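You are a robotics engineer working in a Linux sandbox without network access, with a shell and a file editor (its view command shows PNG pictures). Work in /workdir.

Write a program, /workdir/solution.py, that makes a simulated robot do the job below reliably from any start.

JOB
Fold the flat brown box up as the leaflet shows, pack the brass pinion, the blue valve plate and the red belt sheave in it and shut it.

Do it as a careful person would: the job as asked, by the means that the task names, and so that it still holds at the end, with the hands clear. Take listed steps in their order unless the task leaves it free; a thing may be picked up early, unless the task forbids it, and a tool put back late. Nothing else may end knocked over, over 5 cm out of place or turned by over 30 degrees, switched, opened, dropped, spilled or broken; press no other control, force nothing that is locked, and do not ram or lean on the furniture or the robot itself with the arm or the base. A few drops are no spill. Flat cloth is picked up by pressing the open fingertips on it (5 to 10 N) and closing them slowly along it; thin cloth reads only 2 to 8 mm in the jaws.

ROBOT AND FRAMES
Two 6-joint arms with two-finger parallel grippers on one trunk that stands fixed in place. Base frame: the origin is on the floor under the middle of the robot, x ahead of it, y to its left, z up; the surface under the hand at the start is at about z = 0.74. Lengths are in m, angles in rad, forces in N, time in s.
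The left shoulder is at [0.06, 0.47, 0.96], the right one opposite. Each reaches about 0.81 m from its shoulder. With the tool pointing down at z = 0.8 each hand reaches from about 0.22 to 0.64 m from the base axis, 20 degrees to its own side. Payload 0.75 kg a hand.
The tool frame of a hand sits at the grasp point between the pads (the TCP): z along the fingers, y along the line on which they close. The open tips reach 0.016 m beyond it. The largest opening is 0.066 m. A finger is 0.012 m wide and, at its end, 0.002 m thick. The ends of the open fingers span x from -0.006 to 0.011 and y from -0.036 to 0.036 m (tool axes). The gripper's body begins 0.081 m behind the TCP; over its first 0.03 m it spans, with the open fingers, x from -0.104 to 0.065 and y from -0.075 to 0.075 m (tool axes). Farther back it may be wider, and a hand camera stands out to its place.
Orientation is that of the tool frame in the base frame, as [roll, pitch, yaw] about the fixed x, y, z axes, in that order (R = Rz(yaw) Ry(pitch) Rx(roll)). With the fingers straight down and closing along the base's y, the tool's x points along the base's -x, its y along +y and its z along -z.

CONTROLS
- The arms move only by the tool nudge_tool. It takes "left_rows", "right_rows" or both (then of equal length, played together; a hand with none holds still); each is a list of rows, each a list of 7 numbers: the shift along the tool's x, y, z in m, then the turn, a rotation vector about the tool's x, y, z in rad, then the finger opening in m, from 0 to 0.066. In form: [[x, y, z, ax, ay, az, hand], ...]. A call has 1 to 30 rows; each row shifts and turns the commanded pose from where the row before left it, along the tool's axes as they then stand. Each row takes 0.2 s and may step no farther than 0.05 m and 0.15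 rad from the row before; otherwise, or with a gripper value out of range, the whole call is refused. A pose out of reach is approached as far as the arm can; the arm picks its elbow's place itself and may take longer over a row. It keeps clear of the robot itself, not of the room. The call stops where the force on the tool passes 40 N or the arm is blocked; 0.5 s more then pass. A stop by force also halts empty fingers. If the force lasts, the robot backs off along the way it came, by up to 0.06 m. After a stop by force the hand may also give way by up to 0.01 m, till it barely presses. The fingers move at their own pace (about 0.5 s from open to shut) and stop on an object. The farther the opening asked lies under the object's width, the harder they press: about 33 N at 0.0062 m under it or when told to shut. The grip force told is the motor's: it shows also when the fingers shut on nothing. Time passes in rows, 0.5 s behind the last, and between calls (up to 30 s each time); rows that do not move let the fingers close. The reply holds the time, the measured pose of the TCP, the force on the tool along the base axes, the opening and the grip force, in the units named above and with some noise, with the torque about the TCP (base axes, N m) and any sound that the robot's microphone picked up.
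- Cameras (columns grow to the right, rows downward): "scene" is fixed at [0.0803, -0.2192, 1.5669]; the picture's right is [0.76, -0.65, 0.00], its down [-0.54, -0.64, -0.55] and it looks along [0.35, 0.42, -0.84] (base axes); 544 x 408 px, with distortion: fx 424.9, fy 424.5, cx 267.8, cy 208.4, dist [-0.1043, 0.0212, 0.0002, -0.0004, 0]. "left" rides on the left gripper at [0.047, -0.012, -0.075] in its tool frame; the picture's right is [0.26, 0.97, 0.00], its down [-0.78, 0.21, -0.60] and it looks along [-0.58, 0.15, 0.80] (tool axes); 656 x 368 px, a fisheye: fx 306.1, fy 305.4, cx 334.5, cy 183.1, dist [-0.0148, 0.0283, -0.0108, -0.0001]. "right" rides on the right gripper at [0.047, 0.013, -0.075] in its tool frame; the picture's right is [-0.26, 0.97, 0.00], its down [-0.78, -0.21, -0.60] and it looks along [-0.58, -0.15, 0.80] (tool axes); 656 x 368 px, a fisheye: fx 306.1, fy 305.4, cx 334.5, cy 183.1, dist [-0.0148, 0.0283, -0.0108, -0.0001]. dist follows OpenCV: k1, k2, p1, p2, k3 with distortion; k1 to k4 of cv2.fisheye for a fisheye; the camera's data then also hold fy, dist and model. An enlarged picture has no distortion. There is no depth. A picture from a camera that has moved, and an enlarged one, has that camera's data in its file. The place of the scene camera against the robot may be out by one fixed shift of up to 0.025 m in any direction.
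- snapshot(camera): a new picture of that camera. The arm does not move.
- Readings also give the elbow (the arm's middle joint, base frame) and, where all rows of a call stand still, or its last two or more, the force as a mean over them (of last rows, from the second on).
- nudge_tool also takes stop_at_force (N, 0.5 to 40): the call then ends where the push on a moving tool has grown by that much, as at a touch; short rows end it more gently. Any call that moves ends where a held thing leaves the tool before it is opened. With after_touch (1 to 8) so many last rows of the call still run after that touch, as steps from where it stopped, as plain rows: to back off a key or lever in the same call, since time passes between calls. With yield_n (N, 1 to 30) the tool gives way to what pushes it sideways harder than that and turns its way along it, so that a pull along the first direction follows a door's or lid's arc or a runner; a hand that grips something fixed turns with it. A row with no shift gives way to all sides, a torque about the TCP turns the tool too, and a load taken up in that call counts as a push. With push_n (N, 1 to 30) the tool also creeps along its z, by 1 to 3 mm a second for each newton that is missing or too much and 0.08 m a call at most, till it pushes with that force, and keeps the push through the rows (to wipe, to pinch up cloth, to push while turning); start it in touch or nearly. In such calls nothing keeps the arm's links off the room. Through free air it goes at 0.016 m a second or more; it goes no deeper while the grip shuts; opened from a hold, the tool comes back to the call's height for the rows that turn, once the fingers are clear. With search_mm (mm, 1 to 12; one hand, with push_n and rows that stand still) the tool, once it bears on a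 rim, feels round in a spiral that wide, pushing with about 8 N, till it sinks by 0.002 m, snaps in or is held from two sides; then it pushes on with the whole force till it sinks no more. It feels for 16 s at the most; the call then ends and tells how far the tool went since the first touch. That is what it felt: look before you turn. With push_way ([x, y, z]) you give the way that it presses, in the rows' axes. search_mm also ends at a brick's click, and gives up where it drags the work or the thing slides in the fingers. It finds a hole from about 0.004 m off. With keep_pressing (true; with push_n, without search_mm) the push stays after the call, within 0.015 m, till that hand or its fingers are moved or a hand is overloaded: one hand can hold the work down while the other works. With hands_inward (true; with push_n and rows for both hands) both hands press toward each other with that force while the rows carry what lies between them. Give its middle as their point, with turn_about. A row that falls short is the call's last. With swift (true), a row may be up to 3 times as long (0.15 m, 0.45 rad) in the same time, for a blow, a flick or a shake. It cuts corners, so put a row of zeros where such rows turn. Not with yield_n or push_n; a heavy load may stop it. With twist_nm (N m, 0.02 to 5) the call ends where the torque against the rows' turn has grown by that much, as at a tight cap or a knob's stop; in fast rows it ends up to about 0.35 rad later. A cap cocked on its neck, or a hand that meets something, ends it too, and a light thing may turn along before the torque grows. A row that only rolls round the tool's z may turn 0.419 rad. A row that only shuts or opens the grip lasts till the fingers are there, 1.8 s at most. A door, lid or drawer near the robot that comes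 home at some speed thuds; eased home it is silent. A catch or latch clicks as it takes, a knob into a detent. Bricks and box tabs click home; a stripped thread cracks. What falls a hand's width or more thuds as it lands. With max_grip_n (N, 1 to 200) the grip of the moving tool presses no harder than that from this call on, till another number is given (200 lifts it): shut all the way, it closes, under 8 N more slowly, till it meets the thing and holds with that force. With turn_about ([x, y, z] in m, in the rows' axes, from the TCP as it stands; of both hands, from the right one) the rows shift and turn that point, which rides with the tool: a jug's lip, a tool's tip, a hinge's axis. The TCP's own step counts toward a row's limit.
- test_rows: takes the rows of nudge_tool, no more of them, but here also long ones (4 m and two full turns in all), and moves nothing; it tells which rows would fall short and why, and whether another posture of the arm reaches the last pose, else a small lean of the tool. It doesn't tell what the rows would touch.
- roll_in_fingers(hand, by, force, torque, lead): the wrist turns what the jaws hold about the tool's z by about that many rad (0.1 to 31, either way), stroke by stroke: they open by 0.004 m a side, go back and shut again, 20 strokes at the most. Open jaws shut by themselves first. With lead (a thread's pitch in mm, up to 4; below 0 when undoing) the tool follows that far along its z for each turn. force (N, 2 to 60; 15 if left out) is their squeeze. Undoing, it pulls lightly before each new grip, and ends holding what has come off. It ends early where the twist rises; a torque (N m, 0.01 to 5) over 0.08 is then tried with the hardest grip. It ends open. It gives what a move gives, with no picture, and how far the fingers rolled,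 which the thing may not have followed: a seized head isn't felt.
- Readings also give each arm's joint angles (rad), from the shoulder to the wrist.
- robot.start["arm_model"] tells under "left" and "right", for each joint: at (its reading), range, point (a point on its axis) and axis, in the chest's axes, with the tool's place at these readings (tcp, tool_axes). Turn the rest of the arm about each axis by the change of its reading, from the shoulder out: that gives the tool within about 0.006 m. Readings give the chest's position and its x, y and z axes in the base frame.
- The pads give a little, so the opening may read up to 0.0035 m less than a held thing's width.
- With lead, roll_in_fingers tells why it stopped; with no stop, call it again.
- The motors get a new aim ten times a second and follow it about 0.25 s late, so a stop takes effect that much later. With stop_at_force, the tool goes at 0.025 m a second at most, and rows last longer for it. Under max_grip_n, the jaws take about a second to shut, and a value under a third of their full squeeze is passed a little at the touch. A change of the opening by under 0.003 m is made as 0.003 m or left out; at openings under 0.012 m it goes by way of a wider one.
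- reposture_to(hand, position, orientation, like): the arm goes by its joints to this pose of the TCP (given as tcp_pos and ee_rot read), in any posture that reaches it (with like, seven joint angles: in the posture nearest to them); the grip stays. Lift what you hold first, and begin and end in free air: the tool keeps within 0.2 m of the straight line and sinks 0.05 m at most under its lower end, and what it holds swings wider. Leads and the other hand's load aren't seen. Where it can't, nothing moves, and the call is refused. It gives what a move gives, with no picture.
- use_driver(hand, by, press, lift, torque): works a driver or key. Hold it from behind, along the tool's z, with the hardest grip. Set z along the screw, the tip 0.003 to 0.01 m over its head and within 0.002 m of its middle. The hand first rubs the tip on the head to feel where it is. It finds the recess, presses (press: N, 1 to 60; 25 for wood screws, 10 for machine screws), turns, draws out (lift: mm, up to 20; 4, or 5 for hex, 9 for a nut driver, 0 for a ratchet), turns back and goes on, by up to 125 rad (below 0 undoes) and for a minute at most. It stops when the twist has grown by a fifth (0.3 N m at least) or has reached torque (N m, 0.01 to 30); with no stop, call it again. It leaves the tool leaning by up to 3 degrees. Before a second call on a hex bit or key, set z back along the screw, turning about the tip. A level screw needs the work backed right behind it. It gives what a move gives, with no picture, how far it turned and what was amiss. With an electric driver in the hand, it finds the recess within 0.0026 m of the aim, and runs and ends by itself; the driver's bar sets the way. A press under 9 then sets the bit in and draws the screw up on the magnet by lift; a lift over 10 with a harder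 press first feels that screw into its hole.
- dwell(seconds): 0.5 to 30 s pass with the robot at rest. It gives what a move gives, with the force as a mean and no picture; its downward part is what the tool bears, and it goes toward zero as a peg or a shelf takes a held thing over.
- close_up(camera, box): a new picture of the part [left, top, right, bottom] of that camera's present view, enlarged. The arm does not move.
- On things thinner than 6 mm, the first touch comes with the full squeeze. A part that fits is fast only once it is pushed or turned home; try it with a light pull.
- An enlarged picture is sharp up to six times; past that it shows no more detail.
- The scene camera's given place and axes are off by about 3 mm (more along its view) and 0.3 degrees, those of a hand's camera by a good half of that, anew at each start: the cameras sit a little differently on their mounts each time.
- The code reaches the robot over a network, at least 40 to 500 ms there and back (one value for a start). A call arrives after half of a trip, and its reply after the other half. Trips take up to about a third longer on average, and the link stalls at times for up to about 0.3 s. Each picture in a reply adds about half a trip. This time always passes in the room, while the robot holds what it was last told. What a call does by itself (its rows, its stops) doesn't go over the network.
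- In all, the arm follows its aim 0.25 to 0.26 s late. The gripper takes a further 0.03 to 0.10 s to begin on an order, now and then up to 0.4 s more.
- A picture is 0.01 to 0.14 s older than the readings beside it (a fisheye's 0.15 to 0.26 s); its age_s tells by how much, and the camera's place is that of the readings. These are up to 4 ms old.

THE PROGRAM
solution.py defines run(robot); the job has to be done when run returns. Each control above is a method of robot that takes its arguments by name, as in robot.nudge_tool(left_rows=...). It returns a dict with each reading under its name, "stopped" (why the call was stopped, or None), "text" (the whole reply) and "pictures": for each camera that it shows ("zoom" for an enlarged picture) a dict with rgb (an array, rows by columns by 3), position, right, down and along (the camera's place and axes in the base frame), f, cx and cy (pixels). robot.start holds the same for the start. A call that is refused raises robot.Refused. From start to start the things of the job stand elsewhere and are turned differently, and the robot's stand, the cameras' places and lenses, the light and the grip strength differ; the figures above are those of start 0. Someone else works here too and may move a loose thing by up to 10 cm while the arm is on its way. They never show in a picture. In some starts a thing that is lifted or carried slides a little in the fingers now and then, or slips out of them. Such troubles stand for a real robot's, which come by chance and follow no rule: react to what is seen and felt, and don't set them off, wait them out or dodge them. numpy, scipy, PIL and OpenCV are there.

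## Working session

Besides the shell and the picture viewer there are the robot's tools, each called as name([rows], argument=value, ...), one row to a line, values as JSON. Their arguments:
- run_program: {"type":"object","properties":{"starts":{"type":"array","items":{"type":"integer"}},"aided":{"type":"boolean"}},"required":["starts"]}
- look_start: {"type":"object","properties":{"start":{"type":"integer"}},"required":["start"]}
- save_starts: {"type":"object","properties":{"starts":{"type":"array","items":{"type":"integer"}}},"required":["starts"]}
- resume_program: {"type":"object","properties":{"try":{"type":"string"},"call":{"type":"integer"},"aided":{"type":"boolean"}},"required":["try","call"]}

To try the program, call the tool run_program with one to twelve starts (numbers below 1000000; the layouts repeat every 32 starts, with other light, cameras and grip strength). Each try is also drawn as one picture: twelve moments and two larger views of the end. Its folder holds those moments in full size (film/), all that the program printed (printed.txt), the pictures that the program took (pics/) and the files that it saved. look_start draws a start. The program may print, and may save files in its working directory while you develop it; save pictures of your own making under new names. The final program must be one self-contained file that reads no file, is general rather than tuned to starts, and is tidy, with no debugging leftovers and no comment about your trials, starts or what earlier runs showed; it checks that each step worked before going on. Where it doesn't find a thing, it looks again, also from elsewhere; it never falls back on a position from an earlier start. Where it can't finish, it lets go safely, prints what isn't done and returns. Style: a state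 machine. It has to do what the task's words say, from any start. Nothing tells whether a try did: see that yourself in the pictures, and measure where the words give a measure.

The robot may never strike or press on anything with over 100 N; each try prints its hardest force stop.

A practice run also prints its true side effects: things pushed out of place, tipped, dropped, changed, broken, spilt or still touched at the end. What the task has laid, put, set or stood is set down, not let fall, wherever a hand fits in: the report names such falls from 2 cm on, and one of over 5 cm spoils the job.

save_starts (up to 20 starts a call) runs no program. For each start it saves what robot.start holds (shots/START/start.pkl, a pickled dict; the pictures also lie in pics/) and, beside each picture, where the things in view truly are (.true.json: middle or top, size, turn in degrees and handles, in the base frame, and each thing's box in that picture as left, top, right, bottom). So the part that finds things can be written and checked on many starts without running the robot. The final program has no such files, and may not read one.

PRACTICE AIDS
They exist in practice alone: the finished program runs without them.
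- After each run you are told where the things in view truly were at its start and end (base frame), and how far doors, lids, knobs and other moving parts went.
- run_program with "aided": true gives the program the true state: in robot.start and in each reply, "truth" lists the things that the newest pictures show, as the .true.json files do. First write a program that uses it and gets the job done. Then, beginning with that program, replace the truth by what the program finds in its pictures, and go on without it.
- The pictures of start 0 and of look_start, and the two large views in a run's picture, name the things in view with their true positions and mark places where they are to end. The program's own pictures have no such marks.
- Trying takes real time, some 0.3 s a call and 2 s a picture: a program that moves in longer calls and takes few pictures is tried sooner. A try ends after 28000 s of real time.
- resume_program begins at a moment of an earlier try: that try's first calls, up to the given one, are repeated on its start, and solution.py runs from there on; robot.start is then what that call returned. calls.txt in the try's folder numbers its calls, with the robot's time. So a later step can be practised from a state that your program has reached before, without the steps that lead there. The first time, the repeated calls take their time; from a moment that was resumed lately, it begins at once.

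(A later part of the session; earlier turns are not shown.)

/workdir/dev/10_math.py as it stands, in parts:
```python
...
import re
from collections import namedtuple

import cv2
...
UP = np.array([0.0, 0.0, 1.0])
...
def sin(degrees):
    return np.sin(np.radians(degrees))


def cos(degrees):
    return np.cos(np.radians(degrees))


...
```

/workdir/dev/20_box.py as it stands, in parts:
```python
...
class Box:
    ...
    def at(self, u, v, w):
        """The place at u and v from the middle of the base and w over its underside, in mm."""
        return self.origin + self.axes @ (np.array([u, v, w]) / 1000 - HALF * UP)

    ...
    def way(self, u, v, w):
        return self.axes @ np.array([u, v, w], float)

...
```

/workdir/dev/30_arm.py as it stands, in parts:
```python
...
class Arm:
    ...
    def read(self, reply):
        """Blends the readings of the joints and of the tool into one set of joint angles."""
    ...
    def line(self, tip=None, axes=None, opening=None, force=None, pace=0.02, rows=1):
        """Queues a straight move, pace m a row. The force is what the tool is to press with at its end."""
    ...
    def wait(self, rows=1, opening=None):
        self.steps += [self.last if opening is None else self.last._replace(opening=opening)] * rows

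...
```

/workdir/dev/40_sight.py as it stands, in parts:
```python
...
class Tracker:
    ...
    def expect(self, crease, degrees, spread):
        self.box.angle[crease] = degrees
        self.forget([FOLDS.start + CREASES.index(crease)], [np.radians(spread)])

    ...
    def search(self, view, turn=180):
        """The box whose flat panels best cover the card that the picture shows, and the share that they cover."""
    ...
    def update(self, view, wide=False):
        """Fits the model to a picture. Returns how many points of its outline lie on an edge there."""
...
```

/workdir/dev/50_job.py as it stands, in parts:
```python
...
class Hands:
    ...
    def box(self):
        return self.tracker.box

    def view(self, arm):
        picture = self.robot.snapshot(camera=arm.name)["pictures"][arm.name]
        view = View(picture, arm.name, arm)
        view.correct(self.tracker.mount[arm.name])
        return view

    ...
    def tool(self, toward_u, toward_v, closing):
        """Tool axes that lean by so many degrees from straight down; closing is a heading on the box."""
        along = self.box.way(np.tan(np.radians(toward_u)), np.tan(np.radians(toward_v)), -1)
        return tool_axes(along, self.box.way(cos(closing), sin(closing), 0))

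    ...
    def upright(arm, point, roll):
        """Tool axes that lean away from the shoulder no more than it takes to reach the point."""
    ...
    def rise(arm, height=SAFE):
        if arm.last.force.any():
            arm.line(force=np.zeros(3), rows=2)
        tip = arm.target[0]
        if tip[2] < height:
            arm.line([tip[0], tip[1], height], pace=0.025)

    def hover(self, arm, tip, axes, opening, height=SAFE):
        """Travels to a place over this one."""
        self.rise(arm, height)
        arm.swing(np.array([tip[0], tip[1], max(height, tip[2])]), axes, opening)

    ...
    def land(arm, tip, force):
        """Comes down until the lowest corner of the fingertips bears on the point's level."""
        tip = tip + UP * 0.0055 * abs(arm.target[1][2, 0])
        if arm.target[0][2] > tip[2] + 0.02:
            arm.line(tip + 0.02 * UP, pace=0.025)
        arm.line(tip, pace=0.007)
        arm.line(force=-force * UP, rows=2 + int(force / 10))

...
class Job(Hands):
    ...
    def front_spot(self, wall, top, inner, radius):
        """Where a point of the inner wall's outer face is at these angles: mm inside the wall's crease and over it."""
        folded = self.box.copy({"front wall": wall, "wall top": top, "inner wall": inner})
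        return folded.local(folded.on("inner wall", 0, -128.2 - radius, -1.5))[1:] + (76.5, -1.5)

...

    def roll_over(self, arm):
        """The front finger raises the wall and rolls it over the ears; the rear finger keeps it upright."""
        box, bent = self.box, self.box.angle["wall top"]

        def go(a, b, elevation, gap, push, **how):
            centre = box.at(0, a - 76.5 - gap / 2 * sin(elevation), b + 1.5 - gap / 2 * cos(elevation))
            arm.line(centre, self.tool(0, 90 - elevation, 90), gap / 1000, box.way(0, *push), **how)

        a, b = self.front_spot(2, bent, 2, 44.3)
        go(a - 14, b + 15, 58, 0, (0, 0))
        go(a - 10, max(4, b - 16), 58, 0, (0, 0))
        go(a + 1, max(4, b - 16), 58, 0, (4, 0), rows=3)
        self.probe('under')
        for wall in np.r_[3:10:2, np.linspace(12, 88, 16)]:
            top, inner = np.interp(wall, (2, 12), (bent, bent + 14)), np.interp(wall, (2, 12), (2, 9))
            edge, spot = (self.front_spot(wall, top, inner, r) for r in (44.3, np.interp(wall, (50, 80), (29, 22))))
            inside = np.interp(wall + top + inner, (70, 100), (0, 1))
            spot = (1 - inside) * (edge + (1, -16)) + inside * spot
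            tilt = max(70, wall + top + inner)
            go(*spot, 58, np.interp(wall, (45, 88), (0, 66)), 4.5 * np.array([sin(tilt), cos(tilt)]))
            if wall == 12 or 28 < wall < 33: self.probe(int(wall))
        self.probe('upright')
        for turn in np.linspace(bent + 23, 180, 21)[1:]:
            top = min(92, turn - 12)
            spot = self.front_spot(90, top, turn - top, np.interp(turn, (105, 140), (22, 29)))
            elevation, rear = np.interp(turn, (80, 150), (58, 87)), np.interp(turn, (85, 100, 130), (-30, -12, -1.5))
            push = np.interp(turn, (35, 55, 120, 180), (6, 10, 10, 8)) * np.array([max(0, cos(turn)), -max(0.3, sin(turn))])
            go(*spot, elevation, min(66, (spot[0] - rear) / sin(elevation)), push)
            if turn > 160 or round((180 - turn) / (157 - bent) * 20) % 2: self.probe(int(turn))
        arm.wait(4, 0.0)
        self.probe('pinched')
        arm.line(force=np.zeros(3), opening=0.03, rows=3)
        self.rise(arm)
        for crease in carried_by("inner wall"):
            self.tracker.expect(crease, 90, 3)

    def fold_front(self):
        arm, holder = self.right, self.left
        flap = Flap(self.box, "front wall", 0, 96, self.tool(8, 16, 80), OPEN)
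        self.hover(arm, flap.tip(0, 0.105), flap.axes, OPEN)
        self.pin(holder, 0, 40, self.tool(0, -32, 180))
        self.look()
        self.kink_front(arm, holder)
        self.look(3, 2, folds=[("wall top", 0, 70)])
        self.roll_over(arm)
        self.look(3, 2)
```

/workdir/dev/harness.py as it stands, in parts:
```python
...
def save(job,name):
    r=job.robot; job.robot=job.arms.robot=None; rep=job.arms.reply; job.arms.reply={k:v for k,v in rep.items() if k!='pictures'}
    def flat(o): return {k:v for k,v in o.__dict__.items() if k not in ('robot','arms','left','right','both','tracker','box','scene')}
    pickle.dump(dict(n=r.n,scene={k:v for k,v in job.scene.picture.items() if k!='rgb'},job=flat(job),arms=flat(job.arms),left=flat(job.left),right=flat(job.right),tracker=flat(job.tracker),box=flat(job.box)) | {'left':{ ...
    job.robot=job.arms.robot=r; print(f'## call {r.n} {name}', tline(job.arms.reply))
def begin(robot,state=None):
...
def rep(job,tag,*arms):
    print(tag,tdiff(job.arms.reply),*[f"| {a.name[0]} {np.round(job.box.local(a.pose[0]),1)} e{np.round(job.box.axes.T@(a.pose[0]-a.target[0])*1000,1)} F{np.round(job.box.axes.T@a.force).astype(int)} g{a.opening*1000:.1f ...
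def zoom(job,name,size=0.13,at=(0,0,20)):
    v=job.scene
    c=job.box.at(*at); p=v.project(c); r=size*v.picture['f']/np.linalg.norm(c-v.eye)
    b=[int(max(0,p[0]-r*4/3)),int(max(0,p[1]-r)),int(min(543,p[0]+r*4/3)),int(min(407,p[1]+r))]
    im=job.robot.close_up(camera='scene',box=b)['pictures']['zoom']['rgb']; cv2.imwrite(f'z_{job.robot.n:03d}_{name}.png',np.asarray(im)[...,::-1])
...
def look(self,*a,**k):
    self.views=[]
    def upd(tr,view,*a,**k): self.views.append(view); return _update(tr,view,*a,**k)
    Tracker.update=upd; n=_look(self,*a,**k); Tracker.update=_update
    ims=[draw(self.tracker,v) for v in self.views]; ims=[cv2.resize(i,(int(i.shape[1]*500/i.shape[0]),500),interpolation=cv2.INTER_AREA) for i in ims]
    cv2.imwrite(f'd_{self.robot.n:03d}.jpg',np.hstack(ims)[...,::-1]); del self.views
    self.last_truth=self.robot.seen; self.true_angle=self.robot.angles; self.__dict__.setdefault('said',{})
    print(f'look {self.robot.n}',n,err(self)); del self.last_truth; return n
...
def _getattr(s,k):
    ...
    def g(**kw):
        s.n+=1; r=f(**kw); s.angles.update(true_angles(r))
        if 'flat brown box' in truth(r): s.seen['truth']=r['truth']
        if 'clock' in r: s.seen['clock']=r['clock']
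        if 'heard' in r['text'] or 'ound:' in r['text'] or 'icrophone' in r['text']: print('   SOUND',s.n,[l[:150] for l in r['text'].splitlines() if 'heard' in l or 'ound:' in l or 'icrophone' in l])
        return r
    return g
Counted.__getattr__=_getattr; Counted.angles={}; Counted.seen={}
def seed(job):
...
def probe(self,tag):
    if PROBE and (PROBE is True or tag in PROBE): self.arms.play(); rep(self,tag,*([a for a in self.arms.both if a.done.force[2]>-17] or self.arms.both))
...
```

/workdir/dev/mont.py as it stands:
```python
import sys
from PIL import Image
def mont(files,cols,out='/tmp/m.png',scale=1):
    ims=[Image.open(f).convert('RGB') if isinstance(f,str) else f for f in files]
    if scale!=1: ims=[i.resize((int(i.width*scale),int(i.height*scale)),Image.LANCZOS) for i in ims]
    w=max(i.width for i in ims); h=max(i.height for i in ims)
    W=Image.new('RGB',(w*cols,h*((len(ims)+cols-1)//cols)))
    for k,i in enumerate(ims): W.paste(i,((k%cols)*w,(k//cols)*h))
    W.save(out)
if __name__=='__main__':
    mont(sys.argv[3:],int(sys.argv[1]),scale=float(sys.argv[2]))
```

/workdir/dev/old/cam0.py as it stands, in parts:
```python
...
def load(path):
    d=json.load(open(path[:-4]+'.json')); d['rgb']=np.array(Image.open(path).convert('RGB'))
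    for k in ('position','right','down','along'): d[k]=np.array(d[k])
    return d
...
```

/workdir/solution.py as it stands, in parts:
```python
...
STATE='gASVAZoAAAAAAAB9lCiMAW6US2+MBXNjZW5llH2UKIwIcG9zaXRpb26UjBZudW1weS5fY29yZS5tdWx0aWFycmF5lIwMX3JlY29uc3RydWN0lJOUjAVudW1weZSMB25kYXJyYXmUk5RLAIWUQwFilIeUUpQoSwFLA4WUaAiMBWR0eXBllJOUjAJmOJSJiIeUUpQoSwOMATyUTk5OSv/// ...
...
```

resume_program(try="043_start8", call=111, aided=true)

```text
start 8: the program ran to its end; ended at 279 s after 35 calls; force stops 0; side effects: sb box is still touched; picture: runs/052_start8/film.png
truly, at the start (base frame, m): flat brown box middle [0.468, 0.15, 0.741], turned 29.0 degrees; brass pinion middle [0.416, -0.27, 0.749], turned 176.0 degrees; flat brown box inside top [0.467, 0.151, 0.743], turned 29.0 degrees; blue valve plate middle [0.653, -0.144, 0.749], turned 161.0 degrees; red belt sheave middle [0.4, -0.167, 0.749], turned -12.0 degrees; flat brown box left front ear middle [0.418, 0.005, 0.741], turned to -0.0 degrees (shut 90.0, open 0.0); flat brown box left side middle [0.368, 0.094, 0.741], turned to 0.0 degrees (shut 90.0, open 0.0); flat brown box left back ear middle [0.32, 0.18, 0.741], turned to 0.0 degrees (shut 90.0, open 0.0); flat brown box back wall middle [0.419, 0.236, 0.741], turned to -0.0 degrees (shut 90.0, open 0.0); flat brown box inner wall middle [0.542, 0.018, 0.741], turned to 0.0 degrees (shut 90.0, open 0.0); flat brown box left lid wing middle [0.281, 0.27, 0.741], turned to 0.0 degrees (shut 90.0, open 0.0); flat brown box wall top middle [0.529, 0.041, 0.741], turned to -0.0 degrees (shut 90.0, open 0.0); flat brown box front wall middle [0.517, 0.063, 0.741], turned to -0.0 degrees (shut 90.0, open 0.0); flat brown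 box lid middle [0.373, 0.318, 0.741], turned to 0.0 degrees (shut 90.0, open 0.0); flat brown box right side middle [0.567, 0.206, 0.741], turned to 0.0 degrees (shut 90.0, open 0.0); flat brown box right back ear middle [0.519, 0.292, 0.741], turned to 0.0 degrees (shut 90.0, open 0.0)
truly, at the end (base frame, m): flat brown box middle [0.384, 0.05, 0.741], turned 2.0 degrees; brass pinion middle [0.416, -0.27, 0.749], turned 176.0 degrees; flat brown box inside top [0.384, 0.052, 0.743], turned 2.0 degrees; blue valve plate middle [0.653, -0.144, 0.749], turned 161.0 degrees; red belt sheave middle [0.4, -0.172, 0.749], turned -9.0 degrees; flat brown box inner wall middle [0.387, -0.035, 0.797], turned to 35.8 degrees (shut 90.0, open 0.0); flat brown box back wall middle [0.38, 0.149, 0.742], turned to 0.0 degrees (shut 90.0, open 0.0); flat brown box wall top middle [0.388, -0.054, 0.78], turned to 55.3 degrees (shut 90.0, open 0.0); flat brown box right back ear middle [0.447, 0.128, 0.764], turned to 84.1 degrees (shut 90.0, open 0.0); flat brown box left back ear middle [0.315, 0.122, 0.765], turned to 86.3 degrees (shut 90.0, open 0.0); flat brown box front wall middle [0.387, -0.041, 0.759], turned to 50.9 degrees (shut 90.0, open 0.0); flat brown box right front ear middle [0.449, -0.022, 0.764], turned to 87.9 degrees (shut 90.0, open 0.0); flat brown box left front ear middle [0.323, -0.026, 0.765], turned to 88.9 degrees (shut 90.0, open 0.0); flat brown box right side middle [0.475, 0.053, 0.764], turned to 90.9 degrees (shut 90.0, open 0.0); flat brown box left side middle [0.292, 0.047, 0.764], turned to 88.6 degrees (shut 90.0, open 0.0); flat brown box lid middle [0.377, 0.243, 0.742], turned to -0.0 degrees (shut 90.0, open 0.0)
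truly, parts that move: flat brown box left front ear turns from 90 (shut) to 0 (open) degrees: -0 at the start, -0 to 92.7 on the way, 88.9 at the end; flat brown box left side turns from 90 (shut) to 0 (open) degrees: 0 at the start, 0 to 92 on the way, 88.6 at the end; flat brown box left back ear turns from 90 (shut) to 0 (open) degrees: 0 at the start, 0 to 86.4 on the way, 86.3 at the end; flat brown box back wall turns from 90 (shut) to 0 (open) degrees: -0 at the start, -0 to -0 on the way, 0 at the end; flat brown box inner wall turns from 90 (shut) to 0 (open) degrees: 0 at the start, 0 to 65.3 on the way, 35.8 at the end; flat brown box left lid wing turns from 90 (shut) to 0 (open) degrees: 0 at the start, 0 to 0 on the way, 0 at the end; flat brown box wall top turns from 90 (shut) to 0 (open) degrees: -0 at the start, -0.1 to 97 on the way, 55.3 at the end; flat brown box front wall turns from 90 (shut) to 0 (open) degrees: -0 at the start, -0 to 88.6 on the way, 50.9 at the end
0 d[2 2] dy0.2 @[0.384, 0.05]2 fS=91/91 nS=89/86 nFE=89/84(4)
## call 117 square t=230 [0.384, 0.05, 0.741] y2.0 t0 fS=91 nS=89 fFE=83 nFE=89 fBE=84 nBE=86
pushed t=235 nS=89 | r [   3.1 -141.6   10.1] e[-1.5 -0.4 -0. ] F[ -5 -19  10] g66.0 
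lifted t=238 FW=3 WT=9 IW=8 | r [   2.9 -139.3   28.5] e[-1.7  0.2 -1.6] F[ -2 -16  -4] g66.0 
kinked t=242 FW=11 WT=53 IW=15 | r [   2.8 -104.    68.2] e[-1.7  5.5  3. ] F[ -4 -10   1] g66.0 
   scan WT best 21.0 [-1401, -1093, -713, -193, -149, -953, -1866, -2938, -4067, -5260, -6386, -7464]
look 124 [388, 76, 127] t=244 d[2 3] dy0.2 @[0.384, 0.05]2 WT=24/24 IW=2/2
## call 124 raised t=244 [0.384, 0.05, 0.741] y2.0 t0 fS=91 nS=89 fFE=83 nFE=89 fBE=84 nBE=86 WT=24 IW=2
under t=248 FW=0 WT=24 IW=2 | r [  -2.8 -167.4   10.8] e[-2.8 -1.   1.5] F[ -9 -12   7] g0.0 
12 t=250 FW=8 WT=50 IW=11 | r [  -2.9 -142.3   42.3] e[-2.9  5.8  5.2] F[-3 -4 -5] g0.0 
32 t=252 fS=89 FW=27 | r [  -2.8 -123.5   60.6] e[-2.8  1.7  1.3] F[-1 -2 -6] g0.0 
upright t=255 fS=87 fFE=88 FW=76 WT=56 IW=12 | r [ -3.  -83.1  54.8] e[-3.   4.6  3.7] F[-4 -6  6] g66.0 
53 t=257 FW=78 WT=65 | r [ -6.  -76.6  48.7] e[-6.   4.3 -1.2] F[-4 -6  6] g60.2 
66 t=258 WT=78 | r [ -5.8 -75.2  39.7] e[-5.8  3.8 -3.5] F[-3 -1  6] g63.8 
80 t=259 fS=89 fFE=89 FW=76 WT=92 | r [ -5.7 -75.6  30.5] e[-5.7  1.3 -6.3] F[-3 -2  7] g64.0 
93 t=261 fS=90 nS=90 fFE=90 nFE=90 WT=91 IW=18 | r [ -5.2 -72.8  32.4] e[-5.2 -0.7 -3.2] F[-9 -9 12] g54.5 
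106 t=262 fS=91 nS=91 fFE=92 nFE=93 FW=78 WT=82 IW=33 | r [ -4.1 -66.2  33.2] e[-4.1  0.9 -0.8] F[-7 -8 13] g41.3 
120 t=263 nS=92 FW=81 WT=69 IW=58 | r [ -4.3 -65.4  28.5] e[-4.3 -0.9 -1.8] F[-7 -8 10] g36.0 
133 t=265 nS=90 fFE=90 nFE=90 FW=87 WT=88 IW=57 | r [ -3.5 -65.9  19.9] e[-3.5 -2.6 -5.9] F[-8 -7  5] g28.5 
146 t=266 FW=88 WT=95 IW=54 | r [ -2.5 -66.8  17.1] e[-2.5 -1.5 -4.8] F[-8 -8  3] g27.0 
160 t=268 FW=89 WT=97 IW=61 | r [ -2.3 -68.9  17.2] e[-2.3 -0.6 -1.8] F[ 7 10 -1] g20.5 
166 t=270 WT=96 IW=62 | r [ -2.2 -69.1  17.2] e[-2.2  0.8 -0.7] F[ 7 12 -1] g20.0 
173 t=271 WT=95 IW=64 | r [ -2.2 -69.2  16.8] e[-2.2  2.2 -0.4] F[ 9 13 -3] g19.5 
180 t=272 IW=65 | r [ -2.2 -69.3  17.2] e[-2.2  3.9  0.2] F[10 14 -4] g19.5 
pinched t=274 WT=94 | r [ -2.3 -69.4  17.1] e[-2.3  3.7  0.1] F[ 9 13 -3] g19.2 
look 145 [352, 73, 15] t=276 d[1 2] dy0.2 @[0.384, 0.05]2 fFE=88/84 nFE=89/83(4) FW=51/91(3) WT=55/90(3) IW=36/90(3)
## call 146 front t=276 [0.384, 0.05, 0.741] y2.0 t0 fS=91 nS=89 fFE=88 nFE=89 fBE=84 nBE=86 FW=51 WT=55 IW=36
```

```bash
cd /workdir; grep -n '' runs/052_start8/calls.txt | sed -n '125,146p' | tr '\n' ';'; python3 - <<'E'
s=open('dev/50_job.py').read()
a=s.index("    def roll_over"); b=s.index("        a, b = self.front_spot(2, bent, 2, 44.3)")
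s=s[:a]+'''    def at_front(self, arm, a, b, elevation, gap, push, **how):
        """Moves the front fingertip a mm inside the front wall's crease and b mm over it."""
        centre = self.box.at(0, a - 76.5 - gap / 2 * sin(elevation), b + 1.5 - gap / 2 * cos(elevation))
        arm.line(centre, self.tool(0, 90 - elevation, 90), gap / 1000, self.box.way(0, *push), **how)

    def roll_over(self, arm):
        """The front finger raises the wall and rolls it over the ears; the rear finger keeps it upright."""
        bent, go = self.box.angle["wall top"], partial(self.at_front, arm)
'''+s[b:]
s=s.replace("np.linspace(bent + 23, 180, 21)[1:]","np.linspace(bent + 23, 145, 16)[1:]")
a=s.index("            if turn > 160 or"); b=s.index("    def fold_front")
s=s[:a]+'''        self.probe('rolled')

'''+s[b:]
open('dev/50_job.py','w').write(s)
s=open('dev/10_math.py').read().replace("from collections import namedtuple","from collections import namedtuple\nfrom functools import partial"); open('dev/10_math.py','w').write(s)
s=open('dev/harness.py').read().replace("g{a.opening*1000:.1f}\"","g{a.opening*1000:.1f}/{job.arms.reply[a.name+'_finger_force']:.0f}\""); open('dev/harness.py','w').write(s)
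E
dev/mk runs/052_start8/state_124_raised.pkl <<'E'
PROBE=['rolled','x']
def run(robot):
    j=begin(robot,STATE); arm,holder=j.right,j.left
    j.roll_over(arm); save(j,'rolled')
    def pinch(b,el,gap,push,rows=2,shut=False):
        j.at_front(arm,gap-1.5,b,el,gap,push,rows=rows)
        if shut: arm.steps=[s._replace(opening=0.0) for s in arm.steps]
        j.probe('x')
    pinch(9,93,30,(0,0),4)
    pinch(8,95,22,(0,0)); j.view(holder)
    pinch(8,95,20,(0,0),3,True)
    for el,gap in ((92,16),(89,13),(86,10),(84,10)): pinch(8,el,gap,(0,8),2,True)
    j.view(holder); zoom(j,'in')
    for el in (87,90,93,96): pinch(8,el,10,(0,-15),2,True)
    pinch(8,96,10,(0,-25),2,True)
    arm.line(force=np.zeros(3),rows=2); arm.wait(4,0.03); j.probe('x')
E
```

```text
125:125 248.5 s nudge_tool;126:126 250.4 s nudge_tool;127:127 252.0 s nudge_tool;128:128 255.1 s nudge_tool;129:129 256.6 s nudge_tool;130:130 257.9 s nudge_tool;131:131 259.1 s nudge_tool;132:132 260.9 s nudge_tool;133:133 262.1 s nudge_tool;134:134 263.4 s nudge_tool;135:135 264.7 s nudge_tool;136:136 266.4 s nudge_tool;137:137 268.2 s nudge_tool;138:138 269.8 s nudge_tool;139:139 271.3 s nudge_tool;140:140 272.4 s nudge_tool;141:141 274.0 s nudge_tool;142:142 276.1 s nudge_tool;143:143 276.4 s close_up;144:144 277.0 s snapshot;145:145 277.5 s snapshot;146:146 278.3 s close_up;
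```

resume_program(try="052_start8", call=124, aided=true)

```text
start 8: the program ran to its end; ended at 280 s after 19 calls; force stops 0; side effects: sb box is still touched; picture: runs/053_start8/film.png
truly, at the start (base frame, m): flat brown box middle [0.468, 0.15, 0.741], turned 29.0 degrees; brass pinion middle [0.416, -0.27, 0.749], turned 176.0 degrees; flat brown box inside top [0.467, 0.151, 0.743], turned 29.0 degrees; blue valve plate middle [0.653, -0.144, 0.749], turned 161.0 degrees; red belt sheave middle [0.4, -0.167, 0.749], turned -12.0 degrees; flat brown box left front ear middle [0.418, 0.005, 0.741], turned to -0.0 degrees (shut 90.0, open 0.0); flat brown box left side middle [0.368, 0.094, 0.741], turned to 0.0 degrees (shut 90.0, open 0.0); flat brown box left back ear middle [0.32, 0.18, 0.741], turned to 0.0 degrees (shut 90.0, open 0.0); flat brown box back wall middle [0.419, 0.236, 0.741], turned to -0.0 degrees (shut 90.0, open 0.0); flat brown box inner wall middle [0.542, 0.018, 0.741], turned to 0.0 degrees (shut 90.0, open 0.0); flat brown box left lid wing middle [0.281, 0.27, 0.741], turned to 0.0 degrees (shut 90.0, open 0.0); flat brown box wall top middle [0.529, 0.041, 0.741], turned to -0.0 degrees (shut 90.0, open 0.0); flat brown box front wall middle [0.517, 0.063, 0.741], turned to -0.0 degrees (shut 90.0, open 0.0); flat brown box lid middle [0.373, 0.318, 0.741], turned to 0.0 degrees (shut 90.0, open 0.0); flat brown box right side middle [0.567, 0.206, 0.741], turned to 0.0 degrees (shut 90.0, open 0.0); flat brown box right back ear middle [0.519, 0.292, 0.741], turned to 0.0 degrees (shut 90.0, open 0.0)
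truly, at the end (base frame, m): flat brown box middle [0.384, 0.05, 0.741], turned 2.0 degrees; brass pinion middle [0.416, -0.27, 0.749], turned 176.0 degrees; flat brown box inside top [0.384, 0.052, 0.743], turned 2.0 degrees; blue valve plate middle [0.653, -0.144, 0.749], turned 161.0 degrees; red belt sheave middle [0.4, -0.172, 0.749], turned -9.0 degrees; flat brown box inner wall middle [0.387, -0.019, 0.766], turned to 101.2 degrees (shut 90.0, open 0.0); flat brown box front wall middle [0.387, -0.026, 0.764], turned to 89.5 degrees (shut 90.0, open 0.0); flat brown box wall top middle [0.387, -0.023, 0.787], turned to 77.7 degrees (shut 90.0, open 0.0); flat brown box back wall middle [0.38, 0.15, 0.742], turned to 0.0 degrees (shut 90.0, open 0.0); flat brown box right front ear middle [0.449, -0.021, 0.763], turned to 89.6 degrees (shut 90.0, open 0.0); flat brown box left front ear middle [0.324, -0.025, 0.765], turned to 89.6 degrees (shut 90.0, open 0.0); flat brown box right back ear middle [0.447, 0.129, 0.763], turned to 84.1 degrees (shut 90.0, open 0.0); flat brown box left back ear middle [0.315, 0.123, 0.764], turned to 86.3 degrees (shut 90.0, open 0.0); flat brown box right side middle [0.475, 0.054, 0.764], turned to 91.3 degrees (shut 90.0, open 0.0); flat brown box left side middle [0.292, 0.047, 0.764], turned to 88.7 degrees (shut 90.0, open 0.0); flat brown box lid middle [0.377, 0.244, 0.742], turned to -0.0 degrees (shut 90.0, open 0.0)
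truly, parts that move: flat brown box left front ear turns from 90 (shut) to 0 (open) degrees: -0 at the start, -0 to 90 on the way, 89.6 at the end; flat brown box left side turns from 90 (shut) to 0 (open) degrees: 0 at the start, 0 to 92 on the way, 88.7 at the end; flat brown box left back ear turns from 90 (shut) to 0 (open) degrees: 0 at the start, 0 to 86.4 on the way, 86.3 at the end; flat brown box back wall turns from 90 (shut) to 0 (open) degrees: -0 at the start, -0 to -0 on the way, 0 at the end; flat brown box inner wall turns from 90 (shut) to 0 (open) degrees: 0 at the start, 0 to 112 on the way, 101.2 at the end; flat brown box left lid wing turns from 90 (shut) to 0 (open) degrees: 0 at the start, 0 to 0 on the way, 0 at the end; flat brown box wall top turns from 90 (shut) to 0 (open) degrees: -0 at the start, -0.1 to 79.4 on the way, 77.7 at the end; flat brown box front wall turns from 90 (shut) to 0 (open) degrees: -0 at the start, -0 to 90.5 on the way, 89.5 at the end
   HALT stopped in row 15 (right hand): the held [('left', [-4.0, 3.0, 4.0], 0.0), ('right', [2.0, 5.0, 0.0], 27.5)] ['left', 'right']
rolled t=258 fS=92 nS=92 fFE=90 nFE=90 fBE=84 nBE=86 FW=87 WT=74 IW=78 @=[0.384, 0.05]2 | r [ -1.8 -66.9  17. ] e[-1.8 -2.  -5.2] F[ 0 -2  1] g26.0/3 
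## call 127 rolled t=258 [0.384, 0.05, 0.741] y2.0 t0 fS=92 nS=92 fFE=90 nFE=90 fBE=84 nBE=86 FW=87 WT=74 IW=78
x t=261 fS=91 nS=89 nFE=89 WT=79 IW=72 | r [  1.6 -66.   14.7] e[ 1.6 -3.   3.4] F[-4 -5  2] g30.5/1 
x t=263 nFE=90 FW=88 WT=78 IW=83 | r [  1.8 -69.4  14.7] e[ 1.8 -2.4  4.3] F[-6 -8  5] g23.0/3 
x t=265 FW=90 WT=70 IW=110 | r [  2.5 -74.4  15.1] e[ 2.5 -6.4  4.8] F[2 2 2] g9.0/22 
x t=266 WT=69 IW=111 | r [  2.4 -74.3  14.9] e[ 2.4 -4.3  5.1] F[ 9 11 -5] g8.5/22 
x t=268  | r [  2.  -74.   15.3] e[ 2.  -2.5  5.9] F[10 11 -7] g8.5/22 
x t=269 WT=68 IW=112 | r [  2.2 -74.   15.4] e[ 2.2 -1.   6.3] F[ 9 11 -7] g8.8/22 
x t=270  | r [  2.  -73.8  15.5] e[ 2.  -0.8  6.5] F[ 8 11 -7] g9.0/22 
x t=273 WT=72 IW=108 | r [  2.4 -74.1  15.3] e[ 2.4 -1.1  6.1] F[-4 -7 20] g8.5/21 
x t=274 WT=76 IW=105 | r [  2.3 -74.3  15. ] e[ 2.3 -1.3  5.5] F[-5 -7 20] g8.5/22 
x t=275 IW=104 | r [  2.6 -74.6  15. ] e[ 2.6 -1.6  5.3] F[-6 -8 19] g8.5/22 
x t=276 WT=77 IW=103 | r [  2.3 -74.6  14.4] e[ 2.3 -1.6  4.3] F[-7 -9 20] g9.0/22 
x t=278 WT=78 IW=102 | l [ 1.6 33.4  4.6] e[0.4 1.3 0.3] F[ 2 -1 27] g0.0/17 | r [  2.4 -75.1  10.9] e[ 2.4 -2.1  0.9] F[ 1  0 23] g9.0/22 
x t=280 IW=101 | r [  1.3 -71.1  14.7] e[1.3 1.9 4.7] F[ 9 12 -4] g30.0/0
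```

```bash
cd /workdir; python3 - <<'E'
s=open('dev/harness.py').read()
a=s.index("        if 'heard' in r['text']"); b=s.index("        return r\n    return g\nCounted.__getattr__")
s=s[:a]+'''        if k=='nudge_tool':
            odd=[l[:200] for l in r['text'].splitlines() if l.strip() and not re.match(r'(left|right)_|clock|chest|truth',l) and re.sub(r'[-0-9.]+','',l)[:40] not in _odd]
            if odd: print('   TEXT',s.n,odd,[x for x in r if not re.match('left_|right_|chest|clock|text|truth|pictures|stopped',x)])
            _odd.update(re.sub(r'[-0-9.]+','',l)[:40] for l in odd if not re.search('click|thud|sound|hear|crack',l))
'''+s[b:]+"_odd=set()\n"
open('dev/harness.py','w').write(s)
E
dev/mk runs/053_start8/state_127_rolled.pkl <<'E'
PROBE=['rolled','x']
def run(robot):
    j=begin(robot,STATE); arm,holder=j.right,j.left
    def pinch(b,el,gap,push,rows=2,shut=False):
        j.at_front(arm,gap-1.5,b,el,gap,push,rows=rows)
        if shut: arm.steps=[s._replace(opening=0.0) for s in arm.steps]
        j.probe('x')
    pinch(8,88,24,(0,-2),4)
    pinch(8,86,10,(0,0),4,True)
    pinch(8,95,10,(0,-22),5,True)
    arm.line(force=np.zeros(3),rows=2); arm.wait(4,0.03); j.rise(arm); j.probe('x')
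    for c,a in (('front wall',90),('wall top',80),('inner wall',100)): j.tracker.expect(c,a,2)
    j.look(); save(j,'in')
    ax=j.tool(0,15,0)
    j.hover(arm,j.box.at(0,-71,50),ax,0.0); j.land(arm,j.box.at(0,-71,47),10); j.probe('x')
    for f in (15,20,25,30): arm.line(force=-f*UP,rows=2); j.probe('x')
    j.rise(arm); j.probe('x'); zoom(j,'home'); save(j,'home')
E
```

```text
(no output)
```

resume_program(try="053_start8", call=127, aided=true)

```text
start 8: the program ran to its end; ended at 282 s after 15 calls; force stops 0; side effects: sb box is still touched; picture: runs/054_start8/film.png
truly, at the start (base frame, m): flat brown box middle [0.468, 0.15, 0.741], turned 29.0 degrees; brass pinion middle [0.416, -0.27, 0.749], turned 176.0 degrees; flat brown box inside top [0.467, 0.151, 0.743], turned 29.0 degrees; blue valve plate middle [0.653, -0.144, 0.749], turned 161.0 degrees; red belt sheave middle [0.4, -0.167, 0.749], turned -12.0 degrees; flat brown box left front ear middle [0.418, 0.005, 0.741], turned to -0.0 degrees (shut 90.0, open 0.0); flat brown box left side middle [0.368, 0.094, 0.741], turned to 0.0 degrees (shut 90.0, open 0.0); flat brown box left back ear middle [0.32, 0.18, 0.741], turned to 0.0 degrees (shut 90.0, open 0.0); flat brown box back wall middle [0.419, 0.236, 0.741], turned to -0.0 degrees (shut 90.0, open 0.0); flat brown box inner wall middle [0.542, 0.018, 0.741], turned to 0.0 degrees (shut 90.0, open 0.0); flat brown box left lid wing middle [0.281, 0.27, 0.741], turned to 0.0 degrees (shut 90.0, open 0.0); flat brown box wall top middle [0.529, 0.041, 0.741], turned to -0.0 degrees (shut 90.0, open 0.0); flat brown box front wall middle [0.517, 0.063, 0.741], turned to -0.0 degrees (shut 90.0, open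 0.0); flat brown box lid middle [0.373, 0.318, 0.741], turned to 0.0 degrees (shut 90.0, open 0.0); flat brown box right side middle [0.567, 0.206, 0.741], turned to 0.0 degrees (shut 90.0, open 0.0); flat brown box right back ear middle [0.519, 0.292, 0.741], turned to 0.0 degrees (shut 90.0, open 0.0)
truly, at the end (base frame, m): flat brown box middle [0.384, 0.05, 0.741], turned 2.0 degrees; flat brown box inside top [0.384, 0.052, 0.743], turned 2.0 degrees; blue valve plate middle [0.653, -0.144, 0.749], turned 161.0 degrees; red belt sheave middle [0.4, -0.172, 0.749], turned -9.0 degrees; flat brown box wall top middle [0.387, -0.023, 0.787], turned to 78.8 degrees (shut 90.0, open 0.0); flat brown box back wall middle [0.38, 0.149, 0.742], turned to 0.0 degrees (shut 90.0, open 0.0); flat brown box inner wall middle [0.387, -0.02, 0.766], turned to 100.1 degrees (shut 90.0, open 0.0); flat brown box front wall middle [0.387, -0.027, 0.764], turned to 89.5 degrees (shut 90.0, open 0.0); flat brown box right back ear middle [0.447, 0.128, 0.763], turned to 84.1 degrees (shut 90.0, open 0.0); flat brown box left back ear middle [0.315, 0.122, 0.764], turned to 86.3 degrees (shut 90.0, open 0.0); flat brown box right front ear middle [0.449, -0.021, 0.763], turned to 89.6 degrees (shut 90.0, open 0.0); flat brown box left front ear middle [0.323, -0.026, 0.764], turned to 89.6 degrees (shut 90.0, open 0.0); flat brown box right side middle [0.475, 0.053, 0.764], turned to 91.6 degrees (shut 90.0, open 0.0); flat brown box left side middle [0.292, 0.047, 0.764], turned to 89.1 degrees (shut 90.0, open 0.0); flat brown box lid middle [0.377, 0.243, 0.742], turned to -0.0 degrees (shut 90.0, open 0.0); flat brown box right lid wing middle [0.481, 0.25, 0.742], turned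 to 0.0 degrees (shut 90.0, open 0.0)
truly, parts that move: flat brown box left front ear turns from 90 (shut) to 0 (open) degrees: -0 at the start, -0 to 90 on the way, 89.6 at the end; flat brown box left side turns from 90 (shut) to 0 (open) degrees: 0 at the start, 0 to 91.5 on the way, 89.1 at the end; flat brown box left back ear turns from 90 (shut) to 0 (open) degrees: 0 at the start, 0 to 86.3 on the way, 86.3 at the end; flat brown box back wall turns from 90 (shut) to 0 (open) degrees: -0 at the start, -0 to -0 on the way, 0 at the end; flat brown box inner wall turns from 90 (shut) to 0 (open) degrees: 0 at the start, 0 to 109.6 on the way, 100.1 at the end; flat brown box left lid wing turns from 90 (shut) to 0 (open) degrees: 0 at the start, 0 to 0 on the way, 0 at the end; flat brown box wall top turns from 90 (shut) to 0 (open) degrees: -0 at the start, -0 to 80.1 on the way, 78.8 at the end; flat brown box front wall turns from 90 (shut) to 0 (open) degrees: -0 at the start, -0 to 90.5 on the way, 89.5 at the end
   TEXT 128 ["left joints allow a turn about the tool's z of: [4.538, -1.396]", "right joints allow a turn about the tool's z of: [2.094, -3.84]", 'stopped in row 3 (right hand): the held thing left the tool; the commanded pose is now the measured one'] ["left joints allow a turn about the tool's z of", "right joints allow a turn about the tool's z of"]
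   HALT stopped in row 3 (right hand): the held  [('left', [-3.0, 3.0, 4.0], 0.0), ('right', [1.0, 1.0, -1.0], 23.2)] ['left', 'right']
x t=261 fS=92 nS=92 fFE=90 nFE=90 fBE=84 nBE=86 FW=88 WT=80 IW=79 @=[0.384, 0.05]2 | r [  0.3 -67.9  11.8] e[ 0.3 -1.9  2.7] F[ -8 -12   5] g23.2/2 
x t=263 nS=89 FW=90 WT=71 IW=110 | r [  0.3 -74.2  11.5] e[ 0.3 -1.3  2.4] F[ 8 10 -2] g8.8/23 
x t=265 WT=79 IW=102 | l [ 1.4 32.9  4.5] e[0.2 0.8 0.1] F[ 5 -2 23] g0.0/17 | r [  0.7 -75.2  10.9] e[ 0.7 -2.2  1. ] F[-5 -8 21] g8.8/21 
   TEXT 132 ['heard: click, click'] ["left joints allow a turn about the tool's z of", "right joints allow a turn about the tool's z of", 'heard']
x t=268 IW=100 | r [ -2.7 -73.3  81.8] e[-2.7 -0.3  1.7] F[ 0  0 -4] g29.7/0 heard: click, click
look 135 [424, 74, 74] t=268 d[1 2] dy0.2 @[0.384, 0.05]2 fS=92/91 fFE=90/84 nFE=90/81 FW=90/89 WT=79/79 IW=100/100
## call 135 in t=268 [0.384, 0.05, 0.741] y2.0 t0 fS=92 nS=89 fFE=90 nFE=90 fBE=84 nBE=86 FW=90 WT=79 IW=100
x t=275  | r [  0.4 -70.8  49.1] e[0.4 0.2 0.6] F[ 1  3 12] g0.0/18 
x t=276  | r [  0.4 -70.8  49. ] e[0.4 0.2 0.6] F[ 5  5 17] g0.0/18 
x t=277  | l [ 1.5 33.6  4.8] e[0.  0.6 0.3] F[ 5 -3 21] g0.0/17 | r [  0.3 -70.9  48.9] e[0.3 0.1 0.5] F[ 4  5 22] g0.0/17 
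x t=279  | l [ 1.6 33.5  4.7] e[0.2 0.6 0.3] F[ 5 -3 21] g0.0/17 | r [  0.4 -70.9  48.9] e[0.4 0.1 0.5] F[ 0  2 26] g0.0/17 
x t=280  | l [ 1.6 33.5  4.7] e[0.2 0.6 0.3] F[ 6 -3 21] g0.0/18 | r [  0.4 -70.9  48.9] e[0.4 0.1 0.5] F[ 1  2 29] g0.0/17 
x t=282  | r [  1.5 -72.8  78.7] e[ 1.5 -1.8 -1.3] F[-1 -1 -4] g0.0/17 
## call 142 home t=282 [0.384, 0.05, 0.741] y2.0 t0 fS=92 nS=89 fFE=90 nFE=90 fBE=84 nBE=86 FW=90 WT=79 IW=100
```

```bash
cd /workdir; ls runs/00[0-3]*/ runs/00[0-3]*/pics | head -50; ls /tmp/*.png | head -30; python3 dev/mont.py 2 1 runs/054_start8/z_*home.png runs/054_start8/film/11*
```

```text
runs/002_start2/:
calls.txt
film
film.png
pics
printed.txt
solution.py

runs/002_start2/pics:
000_left.json
000_left.png
000_right.json
000_right.png
000_scene.json
000_scene.png
001_zoom.json
001_zoom.png
002_zoom.json
002_zoom.png
003_zoom.json
003_zoom.png
004_zoom.json
004_zoom.png
005_zoom.json
005_zoom.png
006_zoom.json
006_zoom.png

runs/003_start2/:
calls.txt
film
film.png
pics
printed.txt
solution.py

runs/003_start2/pics:
000_left.json
000_left.png
000_right.json
000_right.png
000_scene.json
000_scene.png
032_left.json
032_left.png
033_zoom.json
033_zoom.png
034_zoom.json
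034_zoom.png
038_left.json
/tmp/comp.png
/tmp/m.png
```

View /tmp/m.png

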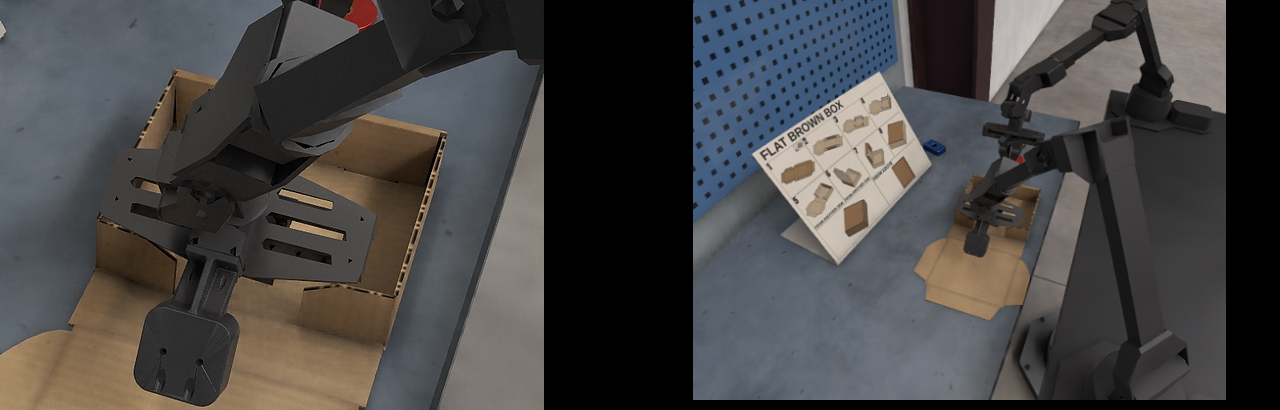

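```bash
cd /workdir; python3 dev/mont.py 3 1.2 runs/002_start2/pics/00[1-6]_zoom.png
```

```text
(no output)
```

View /tmp/m.png

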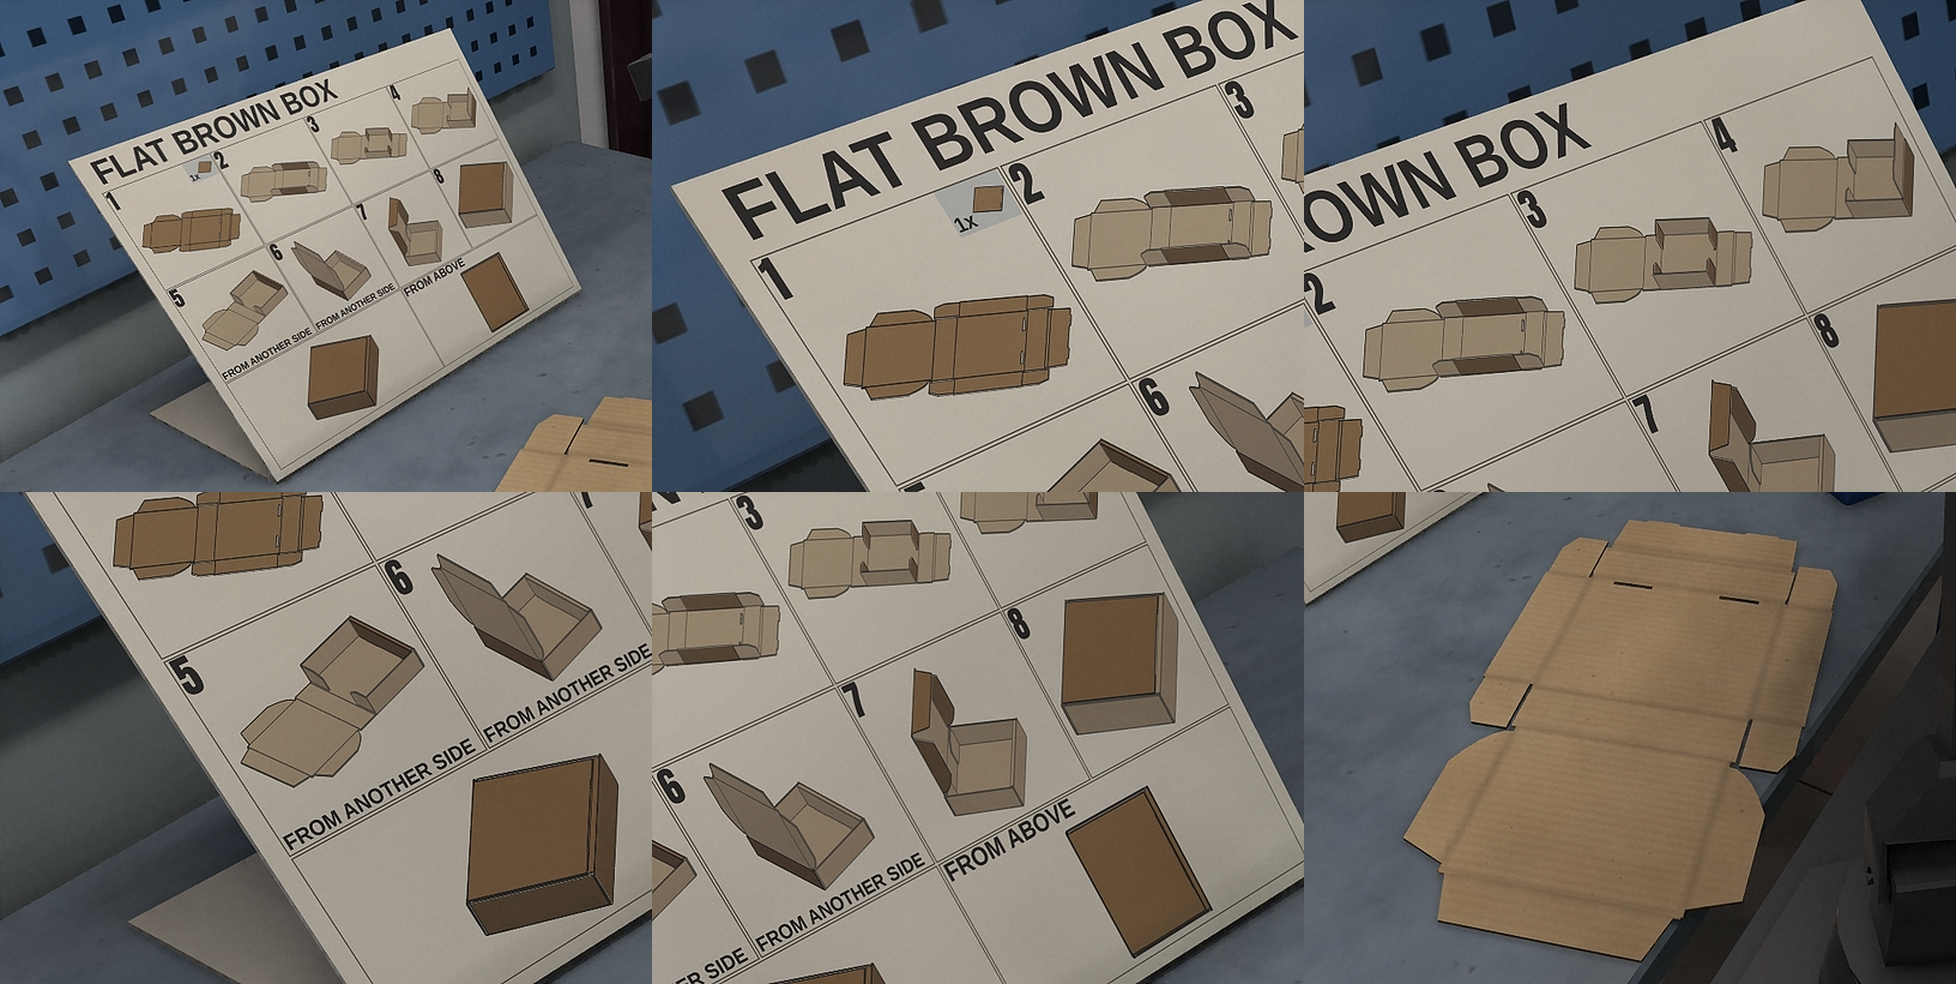

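```bash
cd /workdir; ls shots/0 shots/0/pics; python3 - <<'E'
import json,glob,numpy as np,pickle
for s in range(16):
    T={}
    for f in glob.glob(f'shots/{s}/pics/*.true.json'):
        for t in json.load(open(f))['things']: T[t['name']]=t
    if s==0: print({k:v for k,v in T.items() if 'flat' not in k})
    o=f"{s:2d} box {T['flat brown box']['centre'][:2]} {T['flat brown box']['yaw']:4.0f} cam {np.round(pickle.load(open(f'shots/{s}/start.pkl','rb'))['pictures']['scene']['position'],2)}"
    for k,t in sorted(T.items()):
        if 'flat' in k or 'goal' in k: continue
        c=np.array(t['centre'][:2]); d=c-(0.06,-0.47); h=np.degrees(np.arctan2(d[1],d[0]))
        o+=f" | {k.split()[-1][:2]} {c[0]:.2f},{c[1]:.2f} r{np.linalg.norm(d):.2f}"+(f" off{(t['yaw']-h+90)%180-90:.0f}" if 'plate' in k else '')
    print(o)
E
```

```text
shots/0:
pics
start.pkl

shots/0/pics:
000_left.json
000_left.png
000_left.true.json
000_right.json
000_right.png
000_right.true.json
000_scene.json
000_scene.png
000_scene.true.json
{'brass pinion': {'name': 'brass pinion', 'centre': [0.35, -0.041, 0.749], 'size': [0.047, 0.047, 0.018], 'yaw': -85.0, 'tilt': 0, 'foot_top_z': [0.74, 0.758], 'box': [158, 20, 208, 69]}, 'blue valve plate': {'name': 'blue valve plate', 'centre': [0.382, -0.143, 0.749], 'size': [0.066, 0.04, 0.018], 'yaw': -67.0, 'tilt': 0, 'foot_top_z': [0.74, 0.758], 'box': [90, 36, 147, 86]}, 'red belt sheave': {'name': 'red belt sheave', 'centre': [0.464, -0.098, 0.749], 'size': [0.05, 0.05, 0.018], 'yaw': -1.0, 'tilt': 0, 'foot_top_z': [0.74, 0.758]}}
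 0 box [0.436, 0.18]   21 cam [ 0.08 -0.22  1.57] | pl 0.38,-0.14 r0.46 off68 | pi 0.35,-0.04 r0.52 | sh 0.46,-0.10 r0.55
 1 box [0.405, 0.091]   23 cam [0.33 0.79 1.52] | pl 0.58,-0.15 r0.61 off-53 | pi 0.32,-0.12 r0.43 | sh 0.48,-0.10 r0.56
 2 box [0.41, 0.209]   17 cam [-0.    0.78  1.36] | pl 0.36,-0.10 r0.48 off11 | pi 0.51,-0.18 r0.54 | sh 0.36,-0.23 r0.39
 3 box [0.469, 0.159]   10 cam [-0.01  1.44  1.82] | pl 0.34,-0.12 r0.45 off50 | pi 0.26,-0.14 r0.39 | sh 0.57,-0.13 r0.61
 4 box [0.392, 0.004]  -28 cam [ 0.14 -0.68  1.92] | pl 0.51,-0.22 r0.51 off45 | pi 0.33,-0.30 r0.31 | sh 0.58,-0.29 r0.55
 5 box [0.503, 0.198]    3 cam [ 0.04 -0.4   1.5 ] | pl 0.48,-0.08 r0.57 off-9 | pi 0.34,-0.05 r0.51 | sh 0.40,-0.18 r0.45
 6 box [0.382, 0.317]    2 cam [-0.1  -0.81  2.13] | pl 0.52,0.03 r0.67 off12 | pi 0.42,0.00 r0.59 | sh 0.47,-0.18 r0.50
 7 box [0.348, 0.102]    3 cam [0.18 0.72 1.36] | pl 0.53,-0.21 r0.53 off-72 | pi 0.54,-0.04 r0.64 | sh 0.43,-0.16 r0.48
 8 box [0.468, 0.15]   29 cam [0.22 0.72 1.43] | pl 0.65,-0.14 r0.68 off-48 | pi 0.42,-0.27 r0.41 | sh 0.40,-0.17 r0.46
 9 box [0.439, 0.175]  -11 cam [0.26 0.83 1.39] | pl 0.35,-0.12 r0.46 off-51 | pi 0.44,-0.14 r0.50 | sh 0.47,-0.30 r0.44
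10 box [0.387, 0.083]  -37 cam [ 0.22 -1.07  1.51] | pl 0.39,-0.32 r0.36 off-31 | pi 0.28,-0.10 r0.44 | sh 0.55,-0.12 r0.60
11 box [0.371, 0.237]  -39 cam [-0.23  0.77  1.82] | pl 0.48,-0.25 r0.47 off-35 | pi 0.51,-0.17 r0.54 | sh 0.47,-0.07 r0.57
12 box [0.333, 0.156]   19 cam [ 0.19 -0.4   1.55] | pl 0.30,-0.08 r0.46 off16 | pi 0.52,-0.18 r0.55 | sh 0.43,-0.18 r0.47
13 box [0.353, 0.12]   12 cam [0.09 0.72 1.43] | pl 0.28,-0.16 r0.38 off-89 | pi 0.53,-0.10 r0.59 | sh 0.38,-0.17 r0.43
14 box [0.419, 0.017]   -7 cam [ 0.07 -1.02  1.58] | pl 0.32,-0.19 r0.38 off-18 | pi 0.29,-0.28 r0.30 | sh 0.60,-0.14 r0.64
15 box [0.432, 0.074]  -27 cam [0.02 1.08 1.52] | pl 0.28,-0.27 r0.29 off-37 | pi 0.32,-0.19 r0.38 | sh 0.43,-0.28 r0.41
```

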